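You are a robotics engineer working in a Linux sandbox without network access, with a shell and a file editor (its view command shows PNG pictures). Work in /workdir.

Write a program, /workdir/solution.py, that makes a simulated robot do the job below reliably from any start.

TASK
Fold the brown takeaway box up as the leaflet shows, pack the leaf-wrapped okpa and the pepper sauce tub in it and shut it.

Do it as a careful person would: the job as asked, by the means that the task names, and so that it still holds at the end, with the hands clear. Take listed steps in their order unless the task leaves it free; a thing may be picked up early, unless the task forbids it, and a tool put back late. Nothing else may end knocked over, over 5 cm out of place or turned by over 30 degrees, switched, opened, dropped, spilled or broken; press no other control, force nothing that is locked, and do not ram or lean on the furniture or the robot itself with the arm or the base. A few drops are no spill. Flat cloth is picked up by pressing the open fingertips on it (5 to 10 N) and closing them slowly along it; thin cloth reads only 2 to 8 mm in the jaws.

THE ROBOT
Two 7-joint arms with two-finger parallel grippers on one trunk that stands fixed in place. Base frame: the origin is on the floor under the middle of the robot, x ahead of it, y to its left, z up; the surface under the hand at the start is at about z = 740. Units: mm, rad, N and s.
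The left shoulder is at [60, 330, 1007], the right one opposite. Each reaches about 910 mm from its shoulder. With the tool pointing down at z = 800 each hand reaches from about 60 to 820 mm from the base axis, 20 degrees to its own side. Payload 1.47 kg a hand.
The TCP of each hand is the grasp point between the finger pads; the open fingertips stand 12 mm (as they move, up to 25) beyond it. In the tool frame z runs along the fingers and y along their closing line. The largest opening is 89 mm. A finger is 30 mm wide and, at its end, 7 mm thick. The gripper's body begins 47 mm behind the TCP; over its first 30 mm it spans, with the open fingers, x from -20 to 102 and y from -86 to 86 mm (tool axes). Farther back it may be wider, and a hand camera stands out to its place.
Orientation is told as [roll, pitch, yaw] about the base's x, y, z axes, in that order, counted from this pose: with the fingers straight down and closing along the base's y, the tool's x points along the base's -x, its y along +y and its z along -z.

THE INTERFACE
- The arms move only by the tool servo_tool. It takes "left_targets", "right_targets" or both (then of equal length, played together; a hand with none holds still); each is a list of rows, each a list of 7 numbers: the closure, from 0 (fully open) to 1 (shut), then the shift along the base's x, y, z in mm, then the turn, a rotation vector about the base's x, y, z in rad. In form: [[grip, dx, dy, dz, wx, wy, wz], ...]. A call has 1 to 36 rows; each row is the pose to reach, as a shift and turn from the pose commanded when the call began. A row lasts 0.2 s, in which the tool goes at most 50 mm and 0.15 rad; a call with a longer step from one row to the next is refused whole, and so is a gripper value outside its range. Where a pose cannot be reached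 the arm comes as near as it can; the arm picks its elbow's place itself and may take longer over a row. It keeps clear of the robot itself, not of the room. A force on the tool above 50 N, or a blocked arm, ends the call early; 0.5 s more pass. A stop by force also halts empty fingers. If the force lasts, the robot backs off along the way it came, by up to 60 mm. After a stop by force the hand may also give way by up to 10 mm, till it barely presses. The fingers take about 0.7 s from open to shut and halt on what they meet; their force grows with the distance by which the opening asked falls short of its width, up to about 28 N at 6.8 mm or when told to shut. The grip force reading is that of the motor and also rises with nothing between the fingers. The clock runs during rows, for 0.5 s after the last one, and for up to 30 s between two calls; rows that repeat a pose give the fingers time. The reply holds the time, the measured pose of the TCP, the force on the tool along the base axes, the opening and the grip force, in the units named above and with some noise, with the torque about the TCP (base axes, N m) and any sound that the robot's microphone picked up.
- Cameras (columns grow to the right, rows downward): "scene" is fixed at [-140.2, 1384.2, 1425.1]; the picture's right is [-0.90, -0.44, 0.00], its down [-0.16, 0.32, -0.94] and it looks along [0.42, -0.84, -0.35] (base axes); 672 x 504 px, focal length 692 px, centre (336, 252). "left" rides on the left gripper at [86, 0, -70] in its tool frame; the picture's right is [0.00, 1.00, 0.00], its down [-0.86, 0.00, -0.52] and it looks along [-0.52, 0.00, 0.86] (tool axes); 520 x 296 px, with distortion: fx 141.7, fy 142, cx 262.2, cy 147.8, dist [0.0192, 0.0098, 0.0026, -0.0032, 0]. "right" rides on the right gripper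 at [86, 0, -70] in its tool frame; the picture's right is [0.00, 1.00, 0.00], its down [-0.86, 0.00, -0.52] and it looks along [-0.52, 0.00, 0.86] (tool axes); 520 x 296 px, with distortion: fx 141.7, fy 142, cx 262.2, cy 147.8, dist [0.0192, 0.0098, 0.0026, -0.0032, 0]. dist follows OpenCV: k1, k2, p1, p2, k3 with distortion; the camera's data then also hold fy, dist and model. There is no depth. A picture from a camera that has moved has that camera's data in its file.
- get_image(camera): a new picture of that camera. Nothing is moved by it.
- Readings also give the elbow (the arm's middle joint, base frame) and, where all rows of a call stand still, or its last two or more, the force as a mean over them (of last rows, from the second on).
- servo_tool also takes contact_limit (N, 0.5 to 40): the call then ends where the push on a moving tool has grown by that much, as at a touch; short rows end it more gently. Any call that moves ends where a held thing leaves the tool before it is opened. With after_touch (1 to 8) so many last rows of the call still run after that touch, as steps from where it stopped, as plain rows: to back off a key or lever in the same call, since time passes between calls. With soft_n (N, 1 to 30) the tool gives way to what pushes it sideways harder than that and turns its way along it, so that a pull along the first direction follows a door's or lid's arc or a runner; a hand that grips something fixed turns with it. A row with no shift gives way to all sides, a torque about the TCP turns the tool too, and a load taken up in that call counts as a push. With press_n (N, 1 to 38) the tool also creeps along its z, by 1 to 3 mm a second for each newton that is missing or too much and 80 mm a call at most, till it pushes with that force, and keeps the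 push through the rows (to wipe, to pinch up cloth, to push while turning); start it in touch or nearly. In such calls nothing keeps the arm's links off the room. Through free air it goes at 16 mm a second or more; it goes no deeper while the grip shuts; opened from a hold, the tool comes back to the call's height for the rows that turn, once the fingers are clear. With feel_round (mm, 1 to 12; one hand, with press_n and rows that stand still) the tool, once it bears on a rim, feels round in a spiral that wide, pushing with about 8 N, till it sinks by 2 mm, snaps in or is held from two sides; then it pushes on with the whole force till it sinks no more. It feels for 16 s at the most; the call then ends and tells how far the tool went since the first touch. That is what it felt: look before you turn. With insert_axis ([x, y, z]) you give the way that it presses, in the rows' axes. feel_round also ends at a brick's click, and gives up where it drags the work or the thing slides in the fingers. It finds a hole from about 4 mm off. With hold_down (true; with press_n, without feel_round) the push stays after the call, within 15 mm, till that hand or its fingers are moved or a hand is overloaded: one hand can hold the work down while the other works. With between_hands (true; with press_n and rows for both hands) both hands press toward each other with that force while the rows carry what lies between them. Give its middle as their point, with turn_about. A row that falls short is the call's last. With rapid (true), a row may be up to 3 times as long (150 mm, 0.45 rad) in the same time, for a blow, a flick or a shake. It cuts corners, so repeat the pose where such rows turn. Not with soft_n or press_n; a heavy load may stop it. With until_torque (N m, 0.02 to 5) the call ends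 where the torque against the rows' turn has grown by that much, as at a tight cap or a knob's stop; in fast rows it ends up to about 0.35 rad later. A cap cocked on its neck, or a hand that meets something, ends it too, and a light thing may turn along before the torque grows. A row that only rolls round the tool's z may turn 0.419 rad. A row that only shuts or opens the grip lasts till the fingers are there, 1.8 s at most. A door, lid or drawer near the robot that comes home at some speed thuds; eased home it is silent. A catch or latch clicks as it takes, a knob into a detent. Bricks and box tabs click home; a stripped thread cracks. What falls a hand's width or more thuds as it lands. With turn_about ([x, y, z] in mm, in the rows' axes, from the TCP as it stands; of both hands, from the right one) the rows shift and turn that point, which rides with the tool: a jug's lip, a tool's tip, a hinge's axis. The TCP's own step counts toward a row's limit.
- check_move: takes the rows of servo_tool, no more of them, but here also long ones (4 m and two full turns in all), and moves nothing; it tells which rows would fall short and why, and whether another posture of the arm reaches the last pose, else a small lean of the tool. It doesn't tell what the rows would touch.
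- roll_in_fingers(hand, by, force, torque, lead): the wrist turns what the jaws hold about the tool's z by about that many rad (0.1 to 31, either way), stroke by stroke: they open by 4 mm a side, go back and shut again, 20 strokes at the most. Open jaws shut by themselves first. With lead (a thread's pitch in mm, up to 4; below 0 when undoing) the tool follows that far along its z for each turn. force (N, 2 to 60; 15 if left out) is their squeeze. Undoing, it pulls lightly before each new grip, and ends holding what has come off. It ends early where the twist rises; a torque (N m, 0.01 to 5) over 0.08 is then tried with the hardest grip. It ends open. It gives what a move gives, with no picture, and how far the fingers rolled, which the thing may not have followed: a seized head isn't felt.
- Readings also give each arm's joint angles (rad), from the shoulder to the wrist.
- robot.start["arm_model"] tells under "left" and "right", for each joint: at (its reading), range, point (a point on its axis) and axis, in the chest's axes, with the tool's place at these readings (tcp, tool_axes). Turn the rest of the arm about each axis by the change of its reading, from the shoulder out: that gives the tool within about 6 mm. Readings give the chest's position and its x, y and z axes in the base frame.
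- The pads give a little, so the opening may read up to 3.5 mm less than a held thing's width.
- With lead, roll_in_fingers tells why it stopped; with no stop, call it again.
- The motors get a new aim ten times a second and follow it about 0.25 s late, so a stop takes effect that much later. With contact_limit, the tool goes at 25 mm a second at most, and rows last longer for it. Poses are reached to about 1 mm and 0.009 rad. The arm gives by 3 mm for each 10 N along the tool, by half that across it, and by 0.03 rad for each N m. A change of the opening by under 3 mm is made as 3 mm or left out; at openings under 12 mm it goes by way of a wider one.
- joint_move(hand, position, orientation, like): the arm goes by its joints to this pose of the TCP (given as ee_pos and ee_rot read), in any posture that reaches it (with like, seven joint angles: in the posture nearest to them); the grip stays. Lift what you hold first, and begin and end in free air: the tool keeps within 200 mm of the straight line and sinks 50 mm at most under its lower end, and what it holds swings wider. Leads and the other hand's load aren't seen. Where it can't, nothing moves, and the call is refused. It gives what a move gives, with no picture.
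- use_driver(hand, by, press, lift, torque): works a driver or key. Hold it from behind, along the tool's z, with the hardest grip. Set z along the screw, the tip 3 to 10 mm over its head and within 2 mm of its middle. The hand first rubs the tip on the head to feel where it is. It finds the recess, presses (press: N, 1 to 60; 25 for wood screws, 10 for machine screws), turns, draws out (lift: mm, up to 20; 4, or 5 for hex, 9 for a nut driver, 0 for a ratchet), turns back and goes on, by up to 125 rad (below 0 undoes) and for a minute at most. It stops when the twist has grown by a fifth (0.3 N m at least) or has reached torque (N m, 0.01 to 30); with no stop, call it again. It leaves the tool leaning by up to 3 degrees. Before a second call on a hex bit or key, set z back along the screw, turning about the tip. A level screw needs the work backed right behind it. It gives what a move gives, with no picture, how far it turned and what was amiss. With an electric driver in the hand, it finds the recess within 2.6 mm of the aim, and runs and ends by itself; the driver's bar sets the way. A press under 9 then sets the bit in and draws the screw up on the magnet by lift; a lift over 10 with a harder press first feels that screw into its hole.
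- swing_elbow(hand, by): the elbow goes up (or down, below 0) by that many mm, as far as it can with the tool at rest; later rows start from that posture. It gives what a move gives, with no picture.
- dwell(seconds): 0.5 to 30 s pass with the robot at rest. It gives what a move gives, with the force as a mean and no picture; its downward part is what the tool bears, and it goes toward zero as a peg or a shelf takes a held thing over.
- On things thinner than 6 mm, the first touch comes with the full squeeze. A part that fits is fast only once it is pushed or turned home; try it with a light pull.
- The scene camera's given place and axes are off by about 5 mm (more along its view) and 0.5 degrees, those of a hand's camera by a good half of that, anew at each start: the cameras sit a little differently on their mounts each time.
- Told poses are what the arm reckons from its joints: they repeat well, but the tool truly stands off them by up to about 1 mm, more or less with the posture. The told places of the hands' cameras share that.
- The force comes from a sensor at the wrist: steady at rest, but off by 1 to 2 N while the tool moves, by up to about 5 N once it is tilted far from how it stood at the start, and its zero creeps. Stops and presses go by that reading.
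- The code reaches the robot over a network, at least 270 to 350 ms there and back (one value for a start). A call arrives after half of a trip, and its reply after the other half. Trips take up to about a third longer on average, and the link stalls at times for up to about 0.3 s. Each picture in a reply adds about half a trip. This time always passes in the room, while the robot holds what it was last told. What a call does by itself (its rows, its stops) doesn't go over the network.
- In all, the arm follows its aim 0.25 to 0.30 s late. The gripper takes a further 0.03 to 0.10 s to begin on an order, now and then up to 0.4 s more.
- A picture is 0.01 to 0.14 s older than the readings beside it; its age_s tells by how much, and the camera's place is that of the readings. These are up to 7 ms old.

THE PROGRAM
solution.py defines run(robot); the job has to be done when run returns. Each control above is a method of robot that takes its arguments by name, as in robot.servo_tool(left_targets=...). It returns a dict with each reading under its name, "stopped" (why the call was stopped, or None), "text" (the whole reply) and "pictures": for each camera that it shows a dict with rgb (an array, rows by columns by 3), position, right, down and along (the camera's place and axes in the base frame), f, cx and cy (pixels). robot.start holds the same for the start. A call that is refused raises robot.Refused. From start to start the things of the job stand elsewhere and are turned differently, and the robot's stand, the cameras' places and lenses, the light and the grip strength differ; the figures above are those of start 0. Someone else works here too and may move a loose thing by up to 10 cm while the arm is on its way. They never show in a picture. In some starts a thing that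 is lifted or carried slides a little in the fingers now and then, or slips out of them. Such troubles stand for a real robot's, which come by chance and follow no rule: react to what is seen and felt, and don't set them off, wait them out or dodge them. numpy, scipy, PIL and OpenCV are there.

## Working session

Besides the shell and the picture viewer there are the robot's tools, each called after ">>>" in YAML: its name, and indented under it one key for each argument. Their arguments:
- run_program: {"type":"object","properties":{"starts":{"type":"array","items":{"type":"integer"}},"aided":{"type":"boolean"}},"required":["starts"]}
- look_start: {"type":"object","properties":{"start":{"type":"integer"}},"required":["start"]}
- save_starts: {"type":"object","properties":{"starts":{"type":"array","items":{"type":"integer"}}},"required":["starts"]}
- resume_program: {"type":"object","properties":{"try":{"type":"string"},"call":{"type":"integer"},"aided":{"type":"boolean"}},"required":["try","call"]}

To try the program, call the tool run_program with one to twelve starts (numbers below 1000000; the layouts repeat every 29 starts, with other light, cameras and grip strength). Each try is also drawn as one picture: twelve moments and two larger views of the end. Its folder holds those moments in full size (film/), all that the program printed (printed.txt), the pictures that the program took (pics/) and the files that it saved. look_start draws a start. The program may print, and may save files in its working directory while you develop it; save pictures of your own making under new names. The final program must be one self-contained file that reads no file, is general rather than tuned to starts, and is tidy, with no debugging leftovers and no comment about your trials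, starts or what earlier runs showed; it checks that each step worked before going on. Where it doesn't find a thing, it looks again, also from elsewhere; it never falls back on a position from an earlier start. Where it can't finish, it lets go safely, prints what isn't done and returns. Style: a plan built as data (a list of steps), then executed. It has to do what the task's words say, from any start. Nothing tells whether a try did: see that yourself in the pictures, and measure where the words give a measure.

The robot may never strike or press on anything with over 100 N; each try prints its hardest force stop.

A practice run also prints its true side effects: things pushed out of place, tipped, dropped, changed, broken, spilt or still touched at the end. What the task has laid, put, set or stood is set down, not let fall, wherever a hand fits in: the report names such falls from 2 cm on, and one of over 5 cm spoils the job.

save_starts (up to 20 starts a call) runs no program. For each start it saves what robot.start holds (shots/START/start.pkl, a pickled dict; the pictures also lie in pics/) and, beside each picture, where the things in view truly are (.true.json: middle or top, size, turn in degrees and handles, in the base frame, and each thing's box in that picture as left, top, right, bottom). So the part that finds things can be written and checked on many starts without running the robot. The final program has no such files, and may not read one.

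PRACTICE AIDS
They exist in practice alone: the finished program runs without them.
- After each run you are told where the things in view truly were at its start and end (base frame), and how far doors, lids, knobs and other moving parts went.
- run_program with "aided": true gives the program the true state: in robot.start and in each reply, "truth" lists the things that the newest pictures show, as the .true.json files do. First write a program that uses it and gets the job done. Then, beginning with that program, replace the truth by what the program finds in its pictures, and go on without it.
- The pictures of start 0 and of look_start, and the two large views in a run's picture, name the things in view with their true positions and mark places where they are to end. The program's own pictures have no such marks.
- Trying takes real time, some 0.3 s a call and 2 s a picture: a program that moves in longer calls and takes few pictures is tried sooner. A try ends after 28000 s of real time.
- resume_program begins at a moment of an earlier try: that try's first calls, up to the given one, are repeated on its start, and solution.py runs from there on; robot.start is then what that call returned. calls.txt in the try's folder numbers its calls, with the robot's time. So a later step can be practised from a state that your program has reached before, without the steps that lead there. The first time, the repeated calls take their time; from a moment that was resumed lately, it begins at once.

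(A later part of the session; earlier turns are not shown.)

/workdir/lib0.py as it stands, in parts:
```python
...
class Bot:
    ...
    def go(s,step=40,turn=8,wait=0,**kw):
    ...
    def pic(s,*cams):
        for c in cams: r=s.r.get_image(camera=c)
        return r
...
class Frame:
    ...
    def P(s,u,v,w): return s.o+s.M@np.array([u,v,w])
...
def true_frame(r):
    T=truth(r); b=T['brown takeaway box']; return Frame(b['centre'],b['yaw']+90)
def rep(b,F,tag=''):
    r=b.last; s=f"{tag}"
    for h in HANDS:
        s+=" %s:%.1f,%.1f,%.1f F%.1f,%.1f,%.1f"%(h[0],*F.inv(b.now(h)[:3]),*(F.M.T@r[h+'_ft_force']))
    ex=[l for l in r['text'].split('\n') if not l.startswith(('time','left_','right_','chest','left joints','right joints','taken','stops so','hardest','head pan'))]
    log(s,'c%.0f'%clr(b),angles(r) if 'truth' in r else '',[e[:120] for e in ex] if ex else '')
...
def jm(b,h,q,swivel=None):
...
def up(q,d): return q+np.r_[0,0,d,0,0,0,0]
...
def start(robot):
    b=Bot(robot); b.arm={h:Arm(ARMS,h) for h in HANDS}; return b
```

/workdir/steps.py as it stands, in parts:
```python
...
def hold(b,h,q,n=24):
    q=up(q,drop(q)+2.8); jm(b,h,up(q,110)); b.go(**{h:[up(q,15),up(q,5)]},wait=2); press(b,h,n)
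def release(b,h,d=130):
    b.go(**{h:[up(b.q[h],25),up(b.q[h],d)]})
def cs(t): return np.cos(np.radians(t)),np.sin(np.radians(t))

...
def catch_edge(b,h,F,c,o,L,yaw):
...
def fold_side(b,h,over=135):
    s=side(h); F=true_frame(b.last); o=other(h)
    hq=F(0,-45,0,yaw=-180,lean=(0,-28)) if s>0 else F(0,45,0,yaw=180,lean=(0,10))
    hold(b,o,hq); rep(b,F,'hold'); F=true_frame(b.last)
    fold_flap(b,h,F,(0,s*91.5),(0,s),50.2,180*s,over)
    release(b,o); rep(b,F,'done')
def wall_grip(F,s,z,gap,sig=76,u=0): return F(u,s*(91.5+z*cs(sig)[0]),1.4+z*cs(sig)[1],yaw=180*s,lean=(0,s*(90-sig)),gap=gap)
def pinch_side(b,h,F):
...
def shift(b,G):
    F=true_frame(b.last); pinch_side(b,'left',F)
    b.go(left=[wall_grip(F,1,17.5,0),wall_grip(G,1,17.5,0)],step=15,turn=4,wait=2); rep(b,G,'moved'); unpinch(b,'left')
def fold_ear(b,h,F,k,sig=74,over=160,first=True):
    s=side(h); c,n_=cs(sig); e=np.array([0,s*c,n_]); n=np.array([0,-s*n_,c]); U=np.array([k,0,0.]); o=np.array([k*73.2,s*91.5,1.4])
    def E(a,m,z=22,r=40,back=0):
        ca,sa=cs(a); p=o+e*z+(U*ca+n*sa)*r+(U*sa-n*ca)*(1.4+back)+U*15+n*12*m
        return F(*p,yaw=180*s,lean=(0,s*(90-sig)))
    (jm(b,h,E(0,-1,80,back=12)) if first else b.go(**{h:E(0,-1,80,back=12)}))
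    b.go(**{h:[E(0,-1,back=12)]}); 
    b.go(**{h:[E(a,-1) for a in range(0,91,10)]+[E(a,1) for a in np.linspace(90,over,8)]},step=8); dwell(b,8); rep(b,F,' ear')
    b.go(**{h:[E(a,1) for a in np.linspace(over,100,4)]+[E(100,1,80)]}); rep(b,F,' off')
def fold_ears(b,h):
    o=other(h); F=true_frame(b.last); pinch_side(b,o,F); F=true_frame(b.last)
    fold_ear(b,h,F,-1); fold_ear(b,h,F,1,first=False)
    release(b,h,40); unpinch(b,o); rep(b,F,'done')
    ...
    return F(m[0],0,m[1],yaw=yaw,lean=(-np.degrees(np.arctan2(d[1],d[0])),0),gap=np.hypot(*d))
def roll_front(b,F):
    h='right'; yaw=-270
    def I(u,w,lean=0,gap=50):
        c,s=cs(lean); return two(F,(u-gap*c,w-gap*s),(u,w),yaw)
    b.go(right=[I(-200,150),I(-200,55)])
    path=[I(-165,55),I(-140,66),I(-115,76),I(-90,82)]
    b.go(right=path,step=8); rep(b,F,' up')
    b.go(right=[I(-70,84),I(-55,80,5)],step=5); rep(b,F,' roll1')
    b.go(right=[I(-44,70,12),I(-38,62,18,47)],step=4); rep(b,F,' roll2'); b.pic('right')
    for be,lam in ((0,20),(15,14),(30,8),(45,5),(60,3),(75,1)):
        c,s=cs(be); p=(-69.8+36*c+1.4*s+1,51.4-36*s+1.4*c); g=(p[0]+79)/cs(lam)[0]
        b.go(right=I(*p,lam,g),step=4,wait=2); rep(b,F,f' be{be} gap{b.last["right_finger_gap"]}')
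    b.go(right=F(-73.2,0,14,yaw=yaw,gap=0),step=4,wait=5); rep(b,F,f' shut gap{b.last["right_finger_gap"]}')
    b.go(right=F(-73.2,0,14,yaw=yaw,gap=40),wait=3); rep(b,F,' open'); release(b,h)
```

```bash
cd /workdir && ./L | sed -E 's/[LR]BE=[0-9]+ //g'
```

```text
/workdir/runs/025_start20/
 in l:36.3,-0.2,3.5 F-1.9,3.5,20.2 r:-157.0,0.4,2.2 F-9.0,-1.8,4.4 c93 LFE=88 LS=76 RFE=87 RS=76 box=422,231,741,-80,t0 
 up l:37.4,-0.4,3.3 F-0.2,2.8,19.2 r:-155.3,-0.3,13.9 F-6.8,-0.4,0.2 c93 FW=4 IW=3 LFE=88 LS=76 RFE=87 RS=76 WT=3 box=423,231,741,-80,t0 
deep l:38.9,-0.8,3.4 F2.1,2.2,17.6 r:-153.1,-0.1,14.3 F-10.1,-1.3,1.1 c94 FW=4 IW=3 LFE=88 LS=76 RFE=87 RS=76 WT=3 box=425,231,741,-80,t0 
a15 l:39.2,-0.7,3.4 F2.6,2.0,17.4 r:-149.5,0.1,27.4 F-8.9,-1.7,1.5 c94 FW=6 IW=8 LFE=88 LS=76 RFE=87 RS=76 WT=9 box=425,231,741,-80,t0 
a25 l:39.3,-0.7,3.4 F2.7,2.2,17.6 r:-142.8,0.3,41.9 F-8.8,-1.7,2.2 c88 FW=10 IW=13 LFE=88 LS=76 RFE=87 RS=76 WT=14 box=425,231,741,-80,t0 
a35 l:39.4,-0.8,3.4 F2.6,2.0,17.5 r:-132.2,0.4,53.1 F-7.3,-0.6,2.6 c78 FW=9 IW=14 LFE=88 LS=76 RFE=87 RS=76 WT=30 box=425,231,741,-80,t0 
a45 l:39.4,-0.8,3.4 F2.3,2.0,17.8 r:-115.4,0.2,61.1 F-0.6,0.5,0.0 c68 LFE=88 LS=76 RFE=87 RS=76 WT=8 box=425,231,741,-80,t0 
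a55 l:39.4,-0.8,3.4 F2.3,1.7,17.8 r:-101.2,0.1,72.4 F-0.7,0.0,-0.1 c57 LFE=88 LS=76 RFE=87 RS=76 WT=8 box=425,231,741,-80,t0 
a65 l:39.4,-0.8,3.4 F2.2,2.0,17.9 r:-85.2,-0.3,81.3 F-0.9,0.1,-0.2 c46 LFE=88 LS=76 RFE=87 RS=76 WT=8 box=425,231,741,-80,t0 
a75 l:39.3,-0.7,3.4 F2.5,1.8,17.4 r:-67.7,-0.1,87.6 F-0.7,-0.1,0.2 c36 LFE=88 LS=76 RFE=87 RS=76 WT=8 box=425,231,741,-80,t0 
off l:39.3,-0.8,3.4 F2.3,1.7,17.8 r:-155.3,-0.0,152.1 F-0.5,0.2,-0.2 c90 LFE=88 LS=76 RFE=87 RS=76 WT=8 box=425,231,741,-80,t0 
```

```bash
cd /workdir && python3 - <<'E'
s=open('/workdir/steps.py').read()
s=s[:s.index('def roll_front')]+'''def kink_front(b,F):
    L=105.4; P=catch_edge(b,'right',F,(-76.6,0),(-1,0),L,-270)
    b.go(right=[P(L-13,14),P(L-16,26),P(L-22,34),P(L-36,36)],step=3); rep(b,F,'kink')
    b.go(right=[P(L-10,36),P(L+10,36),P(L+10,80)]); rep(b,F,'off')
def roll_front(b,F):
    h='right'; yaw=-270
    def I(u,w,lean=0,gap=50):
        c,s=cs(lean); q=F(u-gap/2*c,0,w-gap/2*s,yaw=yaw,lean=(-lean,0),gap=gap); return q
    def B(d,w,lean=25,gap=0): return I(-76.6-d-7*cs(lean)[0],w-7*cs(lean)[1],lean,gap)
    b.go(right=[B(125,70),B(125,9)],wait=2)
    b.go(right=[B(96,9),B(91,22),B(82,38)],step=5); rep(b,F,' a30')
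    b.go(right=[B(65,58),B(44,73)],step=6); rep(b,F,' a60')
    b.go(right=[B(21,80,20),B(0,83,15,20)],step=6); rep(b,F,' a90')
    b.go(right=[B(-14,82,15,40),B(-27,77,15,47)],step=5); rep(b,F,' roll1')
    b.go(right=[B(-38,66,18,47)],step=4); rep(b,F,' roll2'); b.pic('right')
    for be,lam in ((0,20),(15,14),(30,8),(45,5),(60,3),(75,1)):
        c,s=cs(be); p=(-69.8+34*c+1.4*s+1,51.4-34*s+1.4*c); g=(p[0]+79)/cs(lam)[0]
        b.go(right=I(*p,lam,g),step=4,wait=2); rep(b,F,f' be{be} gap{b.last["right_finger_gap"]}')
    b.go(right=F(-73.2,0,14,yaw=yaw,gap=0),step=4,wait=5); rep(b,F,f' shut gap{b.last["right_finger_gap"]}')
    b.go(right=F(-73.2,0,14,yaw=yaw,gap=40),wait=3); rep(b,F,' open'); b.go(right=[up(b.q[h],60),F(-130,-40,130,yaw=yaw,gap=40)])
'''
open('/workdir/steps.py','w').write(s)
E
cat > e.py <<'E'
def run(robot):
    b=start(robot); b.q['left'][6]=0; b.q['right'][6]=44; b.q['left'][2]-=12; F=true_frame(b.last)
    kink_front(b,F); F=true_frame(b.last)
    roll_front(b,F); release(b,'left'); rep(b,F,'done'); b.pic('scene','left','right')
E
./B
```

```text
(no output)
```

>>> resume_program:
  try: "022_start20"
  call: 100
  aided: true

```text
start 20: the program ran to its end; ended at 297 s after 7 calls; force stops 0; side effects: order box is still touched; picture: runs/026_start20/film.png
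truly, at the start (base frame, mm): brown takeaway box middle [411.0, 222.0, 741.0], turned -59.0 degrees; leaf-wrapped okpa middle [367.0, -87.0, 765.0], turned -25.0 degrees; brown takeaway box inside top [412.0, 223.0, 743.0], turned -59.0 degrees; pepper sauce tub middle [326.0, -164.0, 764.0], turned -28.0 degrees; serving board middle [347.0, -124.0, 744.0], turned -28.0 degrees; brown takeaway box right front ear middle [383.0, 69.0, 741.0], turned to -0.0 degrees (shut 90.0, open 0.0); box leaflet middle [703.0, -167.0, 873.0], turned -86.0 degrees; brown takeaway box right side middle [471.0, 122.0, 741.0], turned to 0.0 degrees (shut 90.0, open 0.0); brown takeaway box front wall middle [323.0, 170.0, 741.0], turned to -0.0 degrees (shut 90.0, open 0.0); brown takeaway box back wall middle [498.0, 275.0, 741.0], turned to -0.0 degrees (shut 90.0, open 0.0); brown takeaway box left side middle [350.0, 322.0, 741.0], turned to 0.0 degrees (shut 90.0, open 0.0); brown takeaway box wall top middle [299.0, 155.0, 741.0], turned to -0.0 degrees (shut 90.0, open 0.0); brown takeaway box left front ear middle [263.0, 269.0, 741.0], turned to -0.0 degrees (shut 90.0, open 0.0); brown takeaway box left back ear middle [437.0, 374.0, 741.0], turned to 0.0 degrees (shut 90.0, open 0.0); brown takeaway box inner wall middle [275.0, 140.0, 741.0], turned to -0.0 degrees (shut 90.0, open 0.0); brown takeaway box right back ear middle [557.0, 175.0, 741.0], turned to 0.0 degrees (shut 90.0, open 0.0)
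truly, at the end (base frame, mm): brown takeaway box middle [426.0, 232.0, 741.0], turned -81.0 degrees; brown takeaway box inside top [428.0, 232.0, 743.0], turned -81.0 degrees; brown takeaway box back wall middle [526.0, 248.0, 741.0], turned to 0.1 degrees (shut 90.0, open 0.0); brown takeaway box left back ear middle [488.0, 313.0, 773.0], turned to 88.7 degrees (shut 90.0, open 0.0); brown takeaway box right back ear middle [511.0, 174.0, 773.0], turned to 87.7 degrees (shut 90.0, open 0.0); brown takeaway box inner wall middle [271.0, 207.0, 749.0], turned to 8.2 degrees (shut 90.0, open 0.0); brown takeaway box left side middle [410.0, 328.0, 766.0], turned to 75.9 degrees (shut 90.0, open 0.0); brown takeaway box right side middle [442.0, 135.0, 766.0], turned to 75.7 degrees (shut 90.0, open 0.0); brown takeaway box wall top middle [298.0, 211.0, 742.0], turned to 6.8 degrees (shut 90.0, open 0.0); brown takeaway box left front ear middle [342.0, 288.0, 773.0], turned to 88.2 degrees (shut 90.0, open 0.0); brown takeaway box right front ear middle [363.0, 151.0, 773.0], turned to 87.0 degrees (shut 90.0, open 0.0); brown takeaway box front wall middle [326.0, 215.0, 742.0], turned to 0.1 degrees (shut 90.0, open 0.0); brown takeaway box lid middle [622.0, 264.0, 742.0], turned to -0.1 degrees (shut 90.0, open 0.0); brown takeaway box left lid wing middle [608.0, 369.0, 742.0], turned to 0.1 degrees (shut 90.0, open 0.0); brown takeaway box right lid wing middle [642.0, 160.0, 742.0], turned to 0.1 degrees (shut 90.0, open 0.0); brown takeaway box lid flap middle [712.0, 279.0, 741.0], turned to 0.0 degrees (shut 90.0, open 0.0)
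truly, parts that move: brown takeaway box right front ear turns from 90 (shut) to 0 (open) degrees: -0 at the start, -0 to 87 on the way, 87 at the end; brown takeaway box right side turns from 90 (shut) to 0 (open) degrees: 0 at the start, 0 to 75.7 on the way, 75.7 at the end; brown takeaway box front wall turns from 90 (shut) to 0 (open) degrees: -0 at the start, -0.1 to 3.8 on the way, 0.1 at the end; brown takeaway box back wall turns from 90 (shut) to 0 (open) degrees: -0 at the start, -0 to 0.1 on the way, 0.1 at the end; brown takeaway box left side turns from 90 (shut) to 0 (open) degrees: 0 at the start, 0 to 75.9 on the way, 75.9 at the end; brown takeaway box wall top turns from 90 (shut) to 0 (open) degrees: -0 at the start, -0 to 24.3 on the way, 6.8 at the end; brown takeaway box left front ear turns from 90 (shut) to 0 (open) degrees: -0 at the start, -0 to 88.2 on the way, 88.2 at the end; brown takeaway box left back ear turns from 90 (shut) to 0 (open) degrees: 0 at the start, 0 to 88.8 on the way, 88.7 at the end
```

```bash
cd /workdir && ./L | sed -E 's/[LR]BE=[0-9]+ //g; s/l:[^ ]+ F[^ ]+ //'
```

```text
/workdir/runs/026_start20/
 in r:-157.0,0.4,2.2 F-9.0,-1.8,4.4 c93 LFE=88 LS=76 RFE=87 RS=76 box=422,231,741,-80,t0 
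 up r:-155.3,-0.3,13.9 F-6.8,-0.4,0.2 c93 FW=4 IW=3 LFE=88 LS=76 RFE=87 RS=76 WT=3 box=423,231,741,-80,t0 
kink r:-133.3,1.7,42.2 F-13.3,-4.0,9.6 c80 IW=28 LFE=88 LS=76 RFE=87 RS=76 WT=24 box=426,232,741,-81,t0 
off r:-170.2,-0.4,81.8 F-1.0,0.1,-0.2 c79 IW=8 LFE=88 LS=76 RFE=87 RS=76 WT=7 box=426,232,741,-81,t0 
time: 297.0
left_ee_pos: [468.6, 238.7, 766.3]
left_ee_rot: [-0.337, -0.002, -1.398]
left_ft_force: [2.2, 2.8, 19.6]
left_ft_torque: [-0.08, -0.01, -0.01]
left_finger_gap: 0.0
left_finger_force: 22.6
left_joint angles: [-0.761, 0.672, 0.981, 2.105, -0.497, 1.035, 2.285]
left_elbow: [238.9, 440.0, 1218.0]
right_ee_pos: [223.3, 199.1, 836.0]
right_ee_rot: [-0.316, 0.004, 1.73]
right_ft_force: [-0.4, 0.0, -0.2]
right_ft_torque: [0.0, -0.08, -0.01]
right_finger_gap: 0.0
right_finger_force: 22.7
right_joint angles: [1.485, 0.382, -0.14, 1.99, -0.384, 0.696, 3.056]
right_elbow: [81.0, -174.1, 1260.1]
right hand out of reach, approached as far as the arm can: row 3 (row 3: the arm would meet the other arm; short by 15.0 mm and 0.122 rad)
right joints allow a turn about the tool's z of: [0.0, -1.222]
chest position: [-0.1, -0.1, 1006.9]
chest axes: [[1.0, 0.0, 0.0002], [0.0, 1.0, 0.0001], [-0.0002, -0.0001, 1.0]]
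head pan, tilt: [0.199, 1.038]
```

```bash
cd /workdir
python3 - <<'E'
s=open('/workdir/steps.py').read()
s=s.replace("""    b.go(right=[P(L-13,14),P(L-16,26),P(L-22,34),P(L-36,36)],step=3); rep(b,F,'kink')
    b.go(right=[P(L-10,36),P(L+10,36),P(L+10,80)]); rep(b,F,'off')""","""    b.go(right=[P(L-13,14)]+[P(50+54*cs(t)[0]-13,50*cs(t)[1]) for t in range(25,66,5)],step=3); rep(b,F,'kink')
    b.go(right=[P(L-10,45),P(L+10,45),P(L+10,70)]); rep(b,F,'off')""")
open('/workdir/steps.py','w').write(s)
E
cat > e.py <<'E'
def run(robot):
    b=start(robot); F=true_frame(b.last); b.q['left'][6]=0
    b.go(right=F(0,-160,140,yaw=-180,lean=(0,-10)))
    shift(b,Frame((490,210),10)); F=true_frame(b.last)
    jm(b,'right',F(-190,-60,130,yaw=-270,gap=44))
    hold(b,'left',F(35,0,0,yaw=270,lean=(20,0)),28); F=true_frame(b.last); rep(b,F,'hold')
    kink_front(b,F); F=true_frame(b.last)
    roll_front(b,F); release(b,'left'); rep(b,F,'done'); b.pic('scene','left','right')
E
./B
```

```text
(no output)
```

>>> resume_program:
  try: "019_start20"
  call: 83
  aided: true

```text
start 20: the program ran to its end; ended at 329 s after 42 calls; force stops 0; side effects: none; picture: runs/027_start20/film.png
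truly, at the start (base frame, mm): brown takeaway box middle [411.0, 222.0, 741.0], turned -59.0 degrees; leaf-wrapped okpa middle [367.0, -87.0, 765.0], turned -25.0 degrees; brown takeaway box inside top [412.0, 223.0, 743.0], turned -59.0 degrees; pepper sauce tub middle [326.0, -164.0, 764.0], turned -28.0 degrees; serving board middle [347.0, -124.0, 744.0], turned -28.0 degrees; brown takeaway box right front ear middle [383.0, 69.0, 741.0], turned to -0.0 degrees (shut 90.0, open 0.0); box leaflet middle [703.0, -167.0, 873.0], turned -86.0 degrees; brown takeaway box right side middle [471.0, 122.0, 741.0], turned to 0.0 degrees (shut 90.0, open 0.0); brown takeaway box front wall middle [323.0, 170.0, 741.0], turned to -0.0 degrees (shut 90.0, open 0.0); brown takeaway box back wall middle [498.0, 275.0, 741.0], turned to -0.0 degrees (shut 90.0, open 0.0); brown takeaway box left side middle [350.0, 322.0, 741.0], turned to 0.0 degrees (shut 90.0, open 0.0); brown takeaway box wall top middle [299.0, 155.0, 741.0], turned to -0.0 degrees (shut 90.0, open 0.0); brown takeaway box left front ear middle [263.0, 269.0, 741.0], turned to -0.0 degrees (shut 90.0, open 0.0); brown takeaway box left back ear middle [437.0, 374.0, 741.0], turned to 0.0 degrees (shut 90.0, open 0.0); brown takeaway box inner wall middle [275.0, 140.0, 741.0], turned to -0.0 degrees (shut 90.0, open 0.0); brown takeaway box right back ear middle [557.0, 175.0, 741.0], turned to 0.0 degrees (shut 90.0, open 0.0)
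truly, at the end (base frame, mm): brown takeaway box middle [495.0, 210.0, 741.0], turned -80.0 degrees; leaf-wrapped okpa middle [367.0, -87.0, 765.0], turned -25.0 degrees; brown takeaway box inside top [497.0, 211.0, 743.0], turned -80.0 degrees; pepper sauce tub middle [326.0, -164.0, 764.0], turned -28.0 degrees; brown takeaway box inner wall middle [410.0, 196.0, 800.0], turned to 64.8 degrees (shut 90.0, open 0.0); brown takeaway box wall top middle [389.0, 192.0, 785.0], turned to 32.1 degrees (shut 90.0, open 0.0); brown takeaway box right front ear middle [432.0, 129.0, 773.0], turned to 85.3 degrees (shut 90.0, open 0.0); brown takeaway box front wall middle [404.0, 195.0, 761.0], turned to 52.5 degrees (shut 90.0, open 0.0); brown takeaway box right back ear middle [580.0, 153.0, 773.0], turned to 87.5 degrees (shut 90.0, open 0.0); brown takeaway box left back ear middle [556.0, 291.0, 772.0], turned to 88.6 degrees (shut 90.0, open 0.0); brown takeaway box back wall middle [595.0, 227.0, 742.0], turned to 0.0 degrees (shut 90.0, open 0.0); brown takeaway box right side middle [511.0, 114.0, 766.0], turned to 76.0 degrees (shut 90.0, open 0.0); brown takeaway box left side middle [479.0, 306.0, 766.0], turned to 77.6 degrees (shut 90.0, open 0.0); brown takeaway box left front ear middle [409.0, 265.0, 772.0], turned to 86.0 degrees (shut 90.0, open 0.0); brown takeaway box lid middle [691.0, 243.0, 742.0], turned to -0.0 degrees (shut 90.0, open 0.0); brown takeaway box right lid wing middle [711.0, 139.0, 742.0], turned to 0.1 degrees (shut 90.0, open 0.0)
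truly, parts that move: brown takeaway box right front ear turns from 90 (shut) to 0 (open) degrees: -0 at the start, -0 to 110.3 on the way, 85.3 at the end; brown takeaway box right side turns from 90 (shut) to 0 (open) degrees: 0 at the start, 0 to 87.9 on the way, 76 at the end; brown takeaway box front wall turns from 90 (shut) to 0 (open) degrees: -0 at the start, -0.1 to 93.3 on the way, 52.5 at the end; brown takeaway box back wall turns from 90 (shut) to 0 (open) degrees: -0 at the start, -0 to 0.2 on the way, 0 at the end; brown takeaway box left side turns from 90 (shut) to 0 (open) degrees: 0 at the start, 0 to 87.9 on the way, 77.6 at the end; brown takeaway box wall top turns from 90 (shut) to 0 (open) degrees: -0 at the start, -0 to 60.5 on the way, 32.1 at the end; brown takeaway box left front ear turns from 90 (shut) to 0 (open) degrees: -0 at the start, -0 to 110.1 on the way, 86 at the end; brown takeaway box left back ear turns from 90 (shut) to 0 (open) degrees: 0 at the start, 0 to 88.8 on the way, 88.6 at the end
```

```bash
cd /workdir && ./L | sed -E 's/[LR]BE=[0-9]+ //g; s/l:[^ ]+ F[^ ]+ //'
```

```text
/workdir/runs/027_start20/
pinch r:-0.1,-160.1,140.3 F-0.8,-0.3,-0.1 c200 LFE=88 LS=76 RFE=87 RS=76 box=420,232,742,-80,t0 
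moved r:-65.1,-126.2,140.3 F-0.6,-0.2,0.0 c179 LFE=88 LS=76 RFE=87 RS=76 box=490,210,742,-80,t0 
hold r:-191.4,-60.1,130.3 F-0.8,0.0,0.1 c137 LFE=88 LS=76 RFE=87 RS=76 box=491,210,741,-80,t0 
 in r:-156.2,0.6,1.9 F-8.8,-1.8,4.0 c96 LFE=88 LS=76 RFE=87 RS=76 box=493,209,741,-80,t0 
 up r:-154.6,0.2,14.0 F-6.5,-1.1,-0.2 c91 FW=4 IW=2 LFE=88 LS=76 RFE=87 RS=76 WT=3 box=494,209,741,-80,t0 
kink r:-119.3,0.9,52.0 F-8.5,-4.4,9.4 c56 IW=16 LFE=88 LS=76 RFE=87 RS=76 WT=52 box=497,210,741,-80,t0 
off r:-169.9,-0.3,71.2 F-0.9,-0.1,-0.2 c91 IW=2 LFE=88 LS=76 RFE=87 RS=76 WT=22 box=497,210,741,-80,t0 
 a30 r:-165.0,-0.1,34.7 F-1.5,-0.1,-1.1 c97 FW=11 IW=8 LFE=88 LS=76 RFE=87 RS=76 WT=36 box=497,210,741,-80,t0 
 a60 r:-127.6,0.3,69.9 F-2.3,0.1,-1.0 c101 FW=37 IW=10 LFE=88 LS=76 RFE=87 RS=76 WT=43 box=497,210,741,-80,t0 
 a90 r:-93.2,0.2,79.6 F-2.1,-0.6,1.6 c67 FW=66 IW=11 LFE=88 LS=76 RFE=87 RS=76 WT=44 box=497,210,741,-80,t0 
 roll1 r:-78.8,0.4,71.2 F-1.6,-0.6,3.4 c44 FW=86 IW=11 LFE=93 LS=76 RFE=94 RS=76 WT=44 box=497,210,741,-80,t0 
 roll2 r:-67.3,0.9,59.7 F-1.5,-0.0,4.5 c33 FW=93 IW=14 LFE=107 LS=79 RFE=107 RS=78 WT=49 box=497,210,741,-80,t0 
 be0 gap48.7 r:-54.2,0.9,51.8 F-0.8,-0.8,8.6 c21 FW=93 IW=18 LFE=110 LS=81 RFE=110 RS=81 WT=57 box=497,210,741,-80,t0 
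 be15 gap47.3 r:-54.1,1.0,49.8 F-2.6,-2.8,14.1 c12 FW=93 IW=32 LFE=110 LS=82 RFE=110 RS=82 WT=52 box=497,210,741,-80,t0 
 be30 gap45.6 r:-54.8,1.0,47.7 F-4.2,-4.7,18.2 c8 FW=92 IW=50 LFE=109 LS=82 RFE=109 RS=82 WT=42 box=497,210,741,-80,t0 
 be45 gap43.1 r:-56.1,1.1,46.5 F-5.0,-6.9,24.9 c8 FW=92 IW=66 LFE=107 LS=83 RFE=107 RS=83 WT=33 box=497,210,741,-80,t0 
 be60 gap40.3 r:-57.6,1.5,45.7 F-5.5,-8.4,29.9 c9 FW=92 IW=78 LFE=105 LS=84 RFE=105 RS=84 WT=26 box=497,210,741,-81,t0 
stopped: stopped in row 4 (right hand): the held thing left the tool; the commanded pose is now the measured one
 be75 gap21.6 r:-68.1,-0.5,18.8 F0.4,0.0,0.3 c12 FW=89 IW=102 LFE=90 LS=87 RFE=90 RS=87 WT=58 box=497,210,741,-81,t0 ['stopped in row 4 (right hand): the held thing left the tool; the commanded pose is now the measured one']
 shut gap9.2 r:-72.0,-0.1,17.4 F-3.0,-2.2,7.1 c15 FW=90 IW=119 LFE=90 LS=88 RFE=90 RS=88 WT=60 box=498,211,741,-80,t0 
 open r:-72.3,-0.5,14.2 F0.3,0.1,1.6 c15 FW=89 IW=107 LFE=90 LS=87 RFE=90 RS=87 WT=50 box=498,211,741,-80,t0 
done r:-129.5,-40.5,129.4 F-0.5,0.1,0.1 c69 FW=52 IW=65 LFE=86 LS=78 RFE=85 RS=76 WT=32 box=495,210,741,-80,t0 
```

```bash
cd /workdir && cat > e.py <<'E'
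def run(robot):
    b=start(robot); F=true_frame(b.last)
    jm(b,'left',F(0,200,200,yaw=180))
    fold_side(b,'left',154)
    b.go(right=F(0,-220,150,yaw=-180,lean=(0,-10)))
    shift(b,Frame((420,230),10)); F=true_frame(b.last)
    fold_side(b,'right',154)
    b.go(right=F(0,-170,150,yaw=-180,lean=(0,-10)))
    fold_ears(b,'right')
    fold_ears(b,'left')
    F=true_frame(b.last)
    b.go(right=F(0,-160,140,yaw=-180,lean=(0,-10)))
    shift(b,Frame((490,210),10)); F=true_frame(b.last)
    jm(b,'right',F(-190,-60,130,yaw=-270,gap=44))
    hold(b,'left',F(35,0,0,yaw=270,lean=(20,0)),28); F=true_frame(b.last); rep(b,F,'hold')
    kink_front(b,F); F=true_frame(b.last)
    roll_front(b,F); release(b,'left'); rep(b,F,'done'); b.pic('scene','left','right')
E
sed -i 's/def wall_grip(F,s,z,gap,sig=76/def wall_grip(F,s,z,gap,sig=87/; s/def fold_ear(b,h,F,k,sig=74/def fold_ear(b,h,F,k,sig=82/' steps.py; ./B
```

```text
(no output)
```

>>> run_program:
  starts: [20]
  aided: true

```text
start 20: the program ran to its end; ended at 50 s after 22 calls; force stops 1, the hardest at 50 N; side effects: order box is still touched; picture: runs/028_start20/film.png
truly, at the start (base frame, mm): brown takeaway box middle [411.0, 222.0, 741.0], turned -59.0 degrees; leaf-wrapped okpa middle [367.0, -87.0, 765.0], turned -25.0 degrees; brown takeaway box inside top [412.0, 223.0, 743.0], turned -59.0 degrees; pepper sauce tub middle [326.0, -164.0, 764.0], turned -28.0 degrees; serving board middle [347.0, -124.0, 744.0], turned -28.0 degrees; brown takeaway box right front ear middle [383.0, 69.0, 741.0], turned to -0.0 degrees (shut 90.0, open 0.0); box leaflet middle [703.0, -167.0, 873.0], turned -86.0 degrees; brown takeaway box right side middle [471.0, 122.0, 741.0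], turned to 0.0 degrees (shut 90.0, open 0.0); brown takeaway box front wall middle [323.0, 170.0, 741.0], turned to -0.0 degrees (shut 90.0, open 0.0); brown takeaway box back wall middle [498.0, 275.0, 741.0], turned to -0.0 degrees (shut 90.0, open 0.0); brown takeaway box left side middle [350.0, 322.0, 741.0], turned to 0.0 degrees (shut 90.0, open 0.0); brown takeaway box wall top middle [299.0, 155.0, 741.0], turned to -0.0 degrees (shut 90.0, open 0.0); brown takeaway box left front ear middle [263.0, 269.0, 741.0], turned to -0.0 degrees (shut 90.0, open 0.0); brown takeaway box left back ear middle [437.0, 374.0, 741.0], turned to 0.0 degrees (shut 90.0, open 0.0); brown takeaway box inner wall middle [275.0, 140.0, 741.0], turned to -0.0 degrees (shut 90.0, open 0.0); brown takeaway box right back ear middle [557.0, 175.0, 741.0], turned to 0.0 degrees (shut 90.0, open 0.0)
truly, at the end (base frame, mm): brown takeaway box middle [416.0, 218.0, 741.0], turned -57.0 degrees; leaf-wrapped okpa middle [367.0, -87.0, 765.0], turned -25.0 degrees; brown takeaway box inside top [418.0, 219.0, 743.0], turned -57.0 degrees; pepper sauce tub middle [326.0, -164.0, 764.0], turned -28.0 degrees; brown takeaway box left side middle [353.0, 316.0, 742.0], turned to 0.6 degrees (shut 90.0, open 0.0); brown takeaway box right side middle [480.0, 120.0, 742.0], turned to 0.4 degrees (shut 90.0, open 0.0); brown takeaway box left back ear middle [438.0, 371.0, 742.0], turned to 0.2 degrees (shut 90.0, open 0.0); brown takeaway box left front ear middle [267.0, 260.0, 742.0], turned to 0.0 degrees (shut 90.0, open 0.0); brown takeaway box back wall middle [502.0, 274.0, 741.0], turned to 0.0 degrees (shut 90.0, open 0.0); brown takeaway box front wall middle [331.0, 163.0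, 742.0], turned to 0.0 degrees (shut 90.0, open 0.0); brown takeaway box right back ear middle [565.0, 176.0, 742.0], turned to 0.1 degrees (shut 90.0, open 0.0); brown takeaway box right front ear middle [394.0, 65.0, 742.0], turned to 0.1 degrees (shut 90.0, open 0.0); brown takeaway box wall top middle [307.0, 147.0, 742.0], turned to -0.0 degrees (shut 90.0, open 0.0); brown takeaway box inner wall middle [284.0, 132.0, 742.0], turned to -0.0 degrees (shut 90.0, open 0.0); brown takeaway box left lid wing middle [527.0, 417.0, 742.0], turned to 0.0 degrees (shut 90.0, open 0.0); brown takeaway box lid middle [583.0, 326.0, 741.0], turned to -0.0 degrees (shut 90.0, open 0.0)
truly, parts that move: brown takeaway box right front ear turns from 90 (shut) to 0 (open) degrees: -0 at the start, -0 to 0.1 on the way, 0.1 at the end; brown takeaway box right side turns from 90 (shut) to 0 (open) degrees: 0 at the start, 0 to 0.4 on the way, 0.4 at the end; brown takeaway box front wall turns from 90 (shut) to 0 (open) degrees: -0 at the start, -0 to 0.1 on the way, 0 at the end; brown takeaway box back wall turns from 90 (shut) to 0 (open) degrees: -0 at the start, -0 to 0.1 on the way, 0 at the end; brown takeaway box left side turns from 90 (shut) to 0 (open) degrees: 0 at the start, 0 to 0.6 on the way, 0.6 at the end; brown takeaway box wall top turns from 90 (shut) to 0 (open) degrees: -0 at the start, -0 to -0 on the way, -0 at the end; brown takeaway box left front ear turns from 90 (shut) to 0 (open) degrees: -0 at the start, -0 to 0.1 on the way, 0 at the end; brown takeaway box left back ear turns from 90 (shut) to 0 (open) degrees: 0 at the start, 0 to 0.2 on the way, 0.2 at the end
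```

```bash
cd /workdir && ./L | sed -E 's/l:[^ ]+ F[^ ]+ //; s/box=.*,t0//' | grep -v -E '^ (in|arc|back|up|off)'
```

```text
/workdir/runs/028_start20/
hold r:2.7,-44.5,3.4 F-9.0,-4.4,23.5 c237   
stopped: stopped in row 3 (right hand): the force on the tool passed its limit at 50 N (the readings are from after the stop); the commanded pose is now the measured one
```

```bash
cd /workdir; ls; ./L | head -60
```

```text
B
L
__pycache__
e.py
kin.py
lay.py
lib0.py
mont.py
pics
rect.py
runs
shots
solution.py
start0
steps.py
t.py
v
/workdir/runs/028_start20/
hold l:-0.4,199.8,200.5 F0.1,0.4,0.1 r:2.7,-44.5,3.4 F-9.0,-4.4,23.5 c237  box=412,224,741,-59,t0 
 in l:0.8,115.7,2.3 F-0.7,17.7,11.5 r:1.8,-45.8,3.5 F-6.4,-3.9,22.4 c89  box=413,224,741,-59,t0 
stopped: stopped in row 3 (right hand): the force on the tool passed its limit at 50 N (the readings are from after the stop); the commanded pose is now the measured one
 up l:1.4,115.6,2.2 F-0.3,-0.2,2.4 r:2.5,-46.9,5.1 F-0.7,-0.5,3.2 c92  box=415,222,741,-58,t0 ['stopped in row 3 (right hand): the force on the tool passed its limit at 50 N (the readings are from after the stop); th']
 in l:1.6,112.6,2.3 F0.5,10.7,11.5 r:2.7,-47.4,5.2 F-0.4,-1.6,3.4 c88  box=416,221,741,-58,t0 
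 up l:-0.6,108.6,15.9 F0.3,0.3,0.0 r:3.2,-47.4,5.0 F-0.4,-1.5,4.1 c85  box=417,219,741,-57,t0 
 in l:1.5,111.2,2.4 F0.5,6.5,9.7 r:3.2,-47.0,5.0 F0.1,-0.9,3.7 c87  box=416,219,741,-57,t0 
 up l:-0.6,108.5,15.9 F-0.1,0.4,0.4 r:2.9,-47.3,5.0 F-0.8,-1.5,4.2 c85  box=416,218,741,-57,t0 
```

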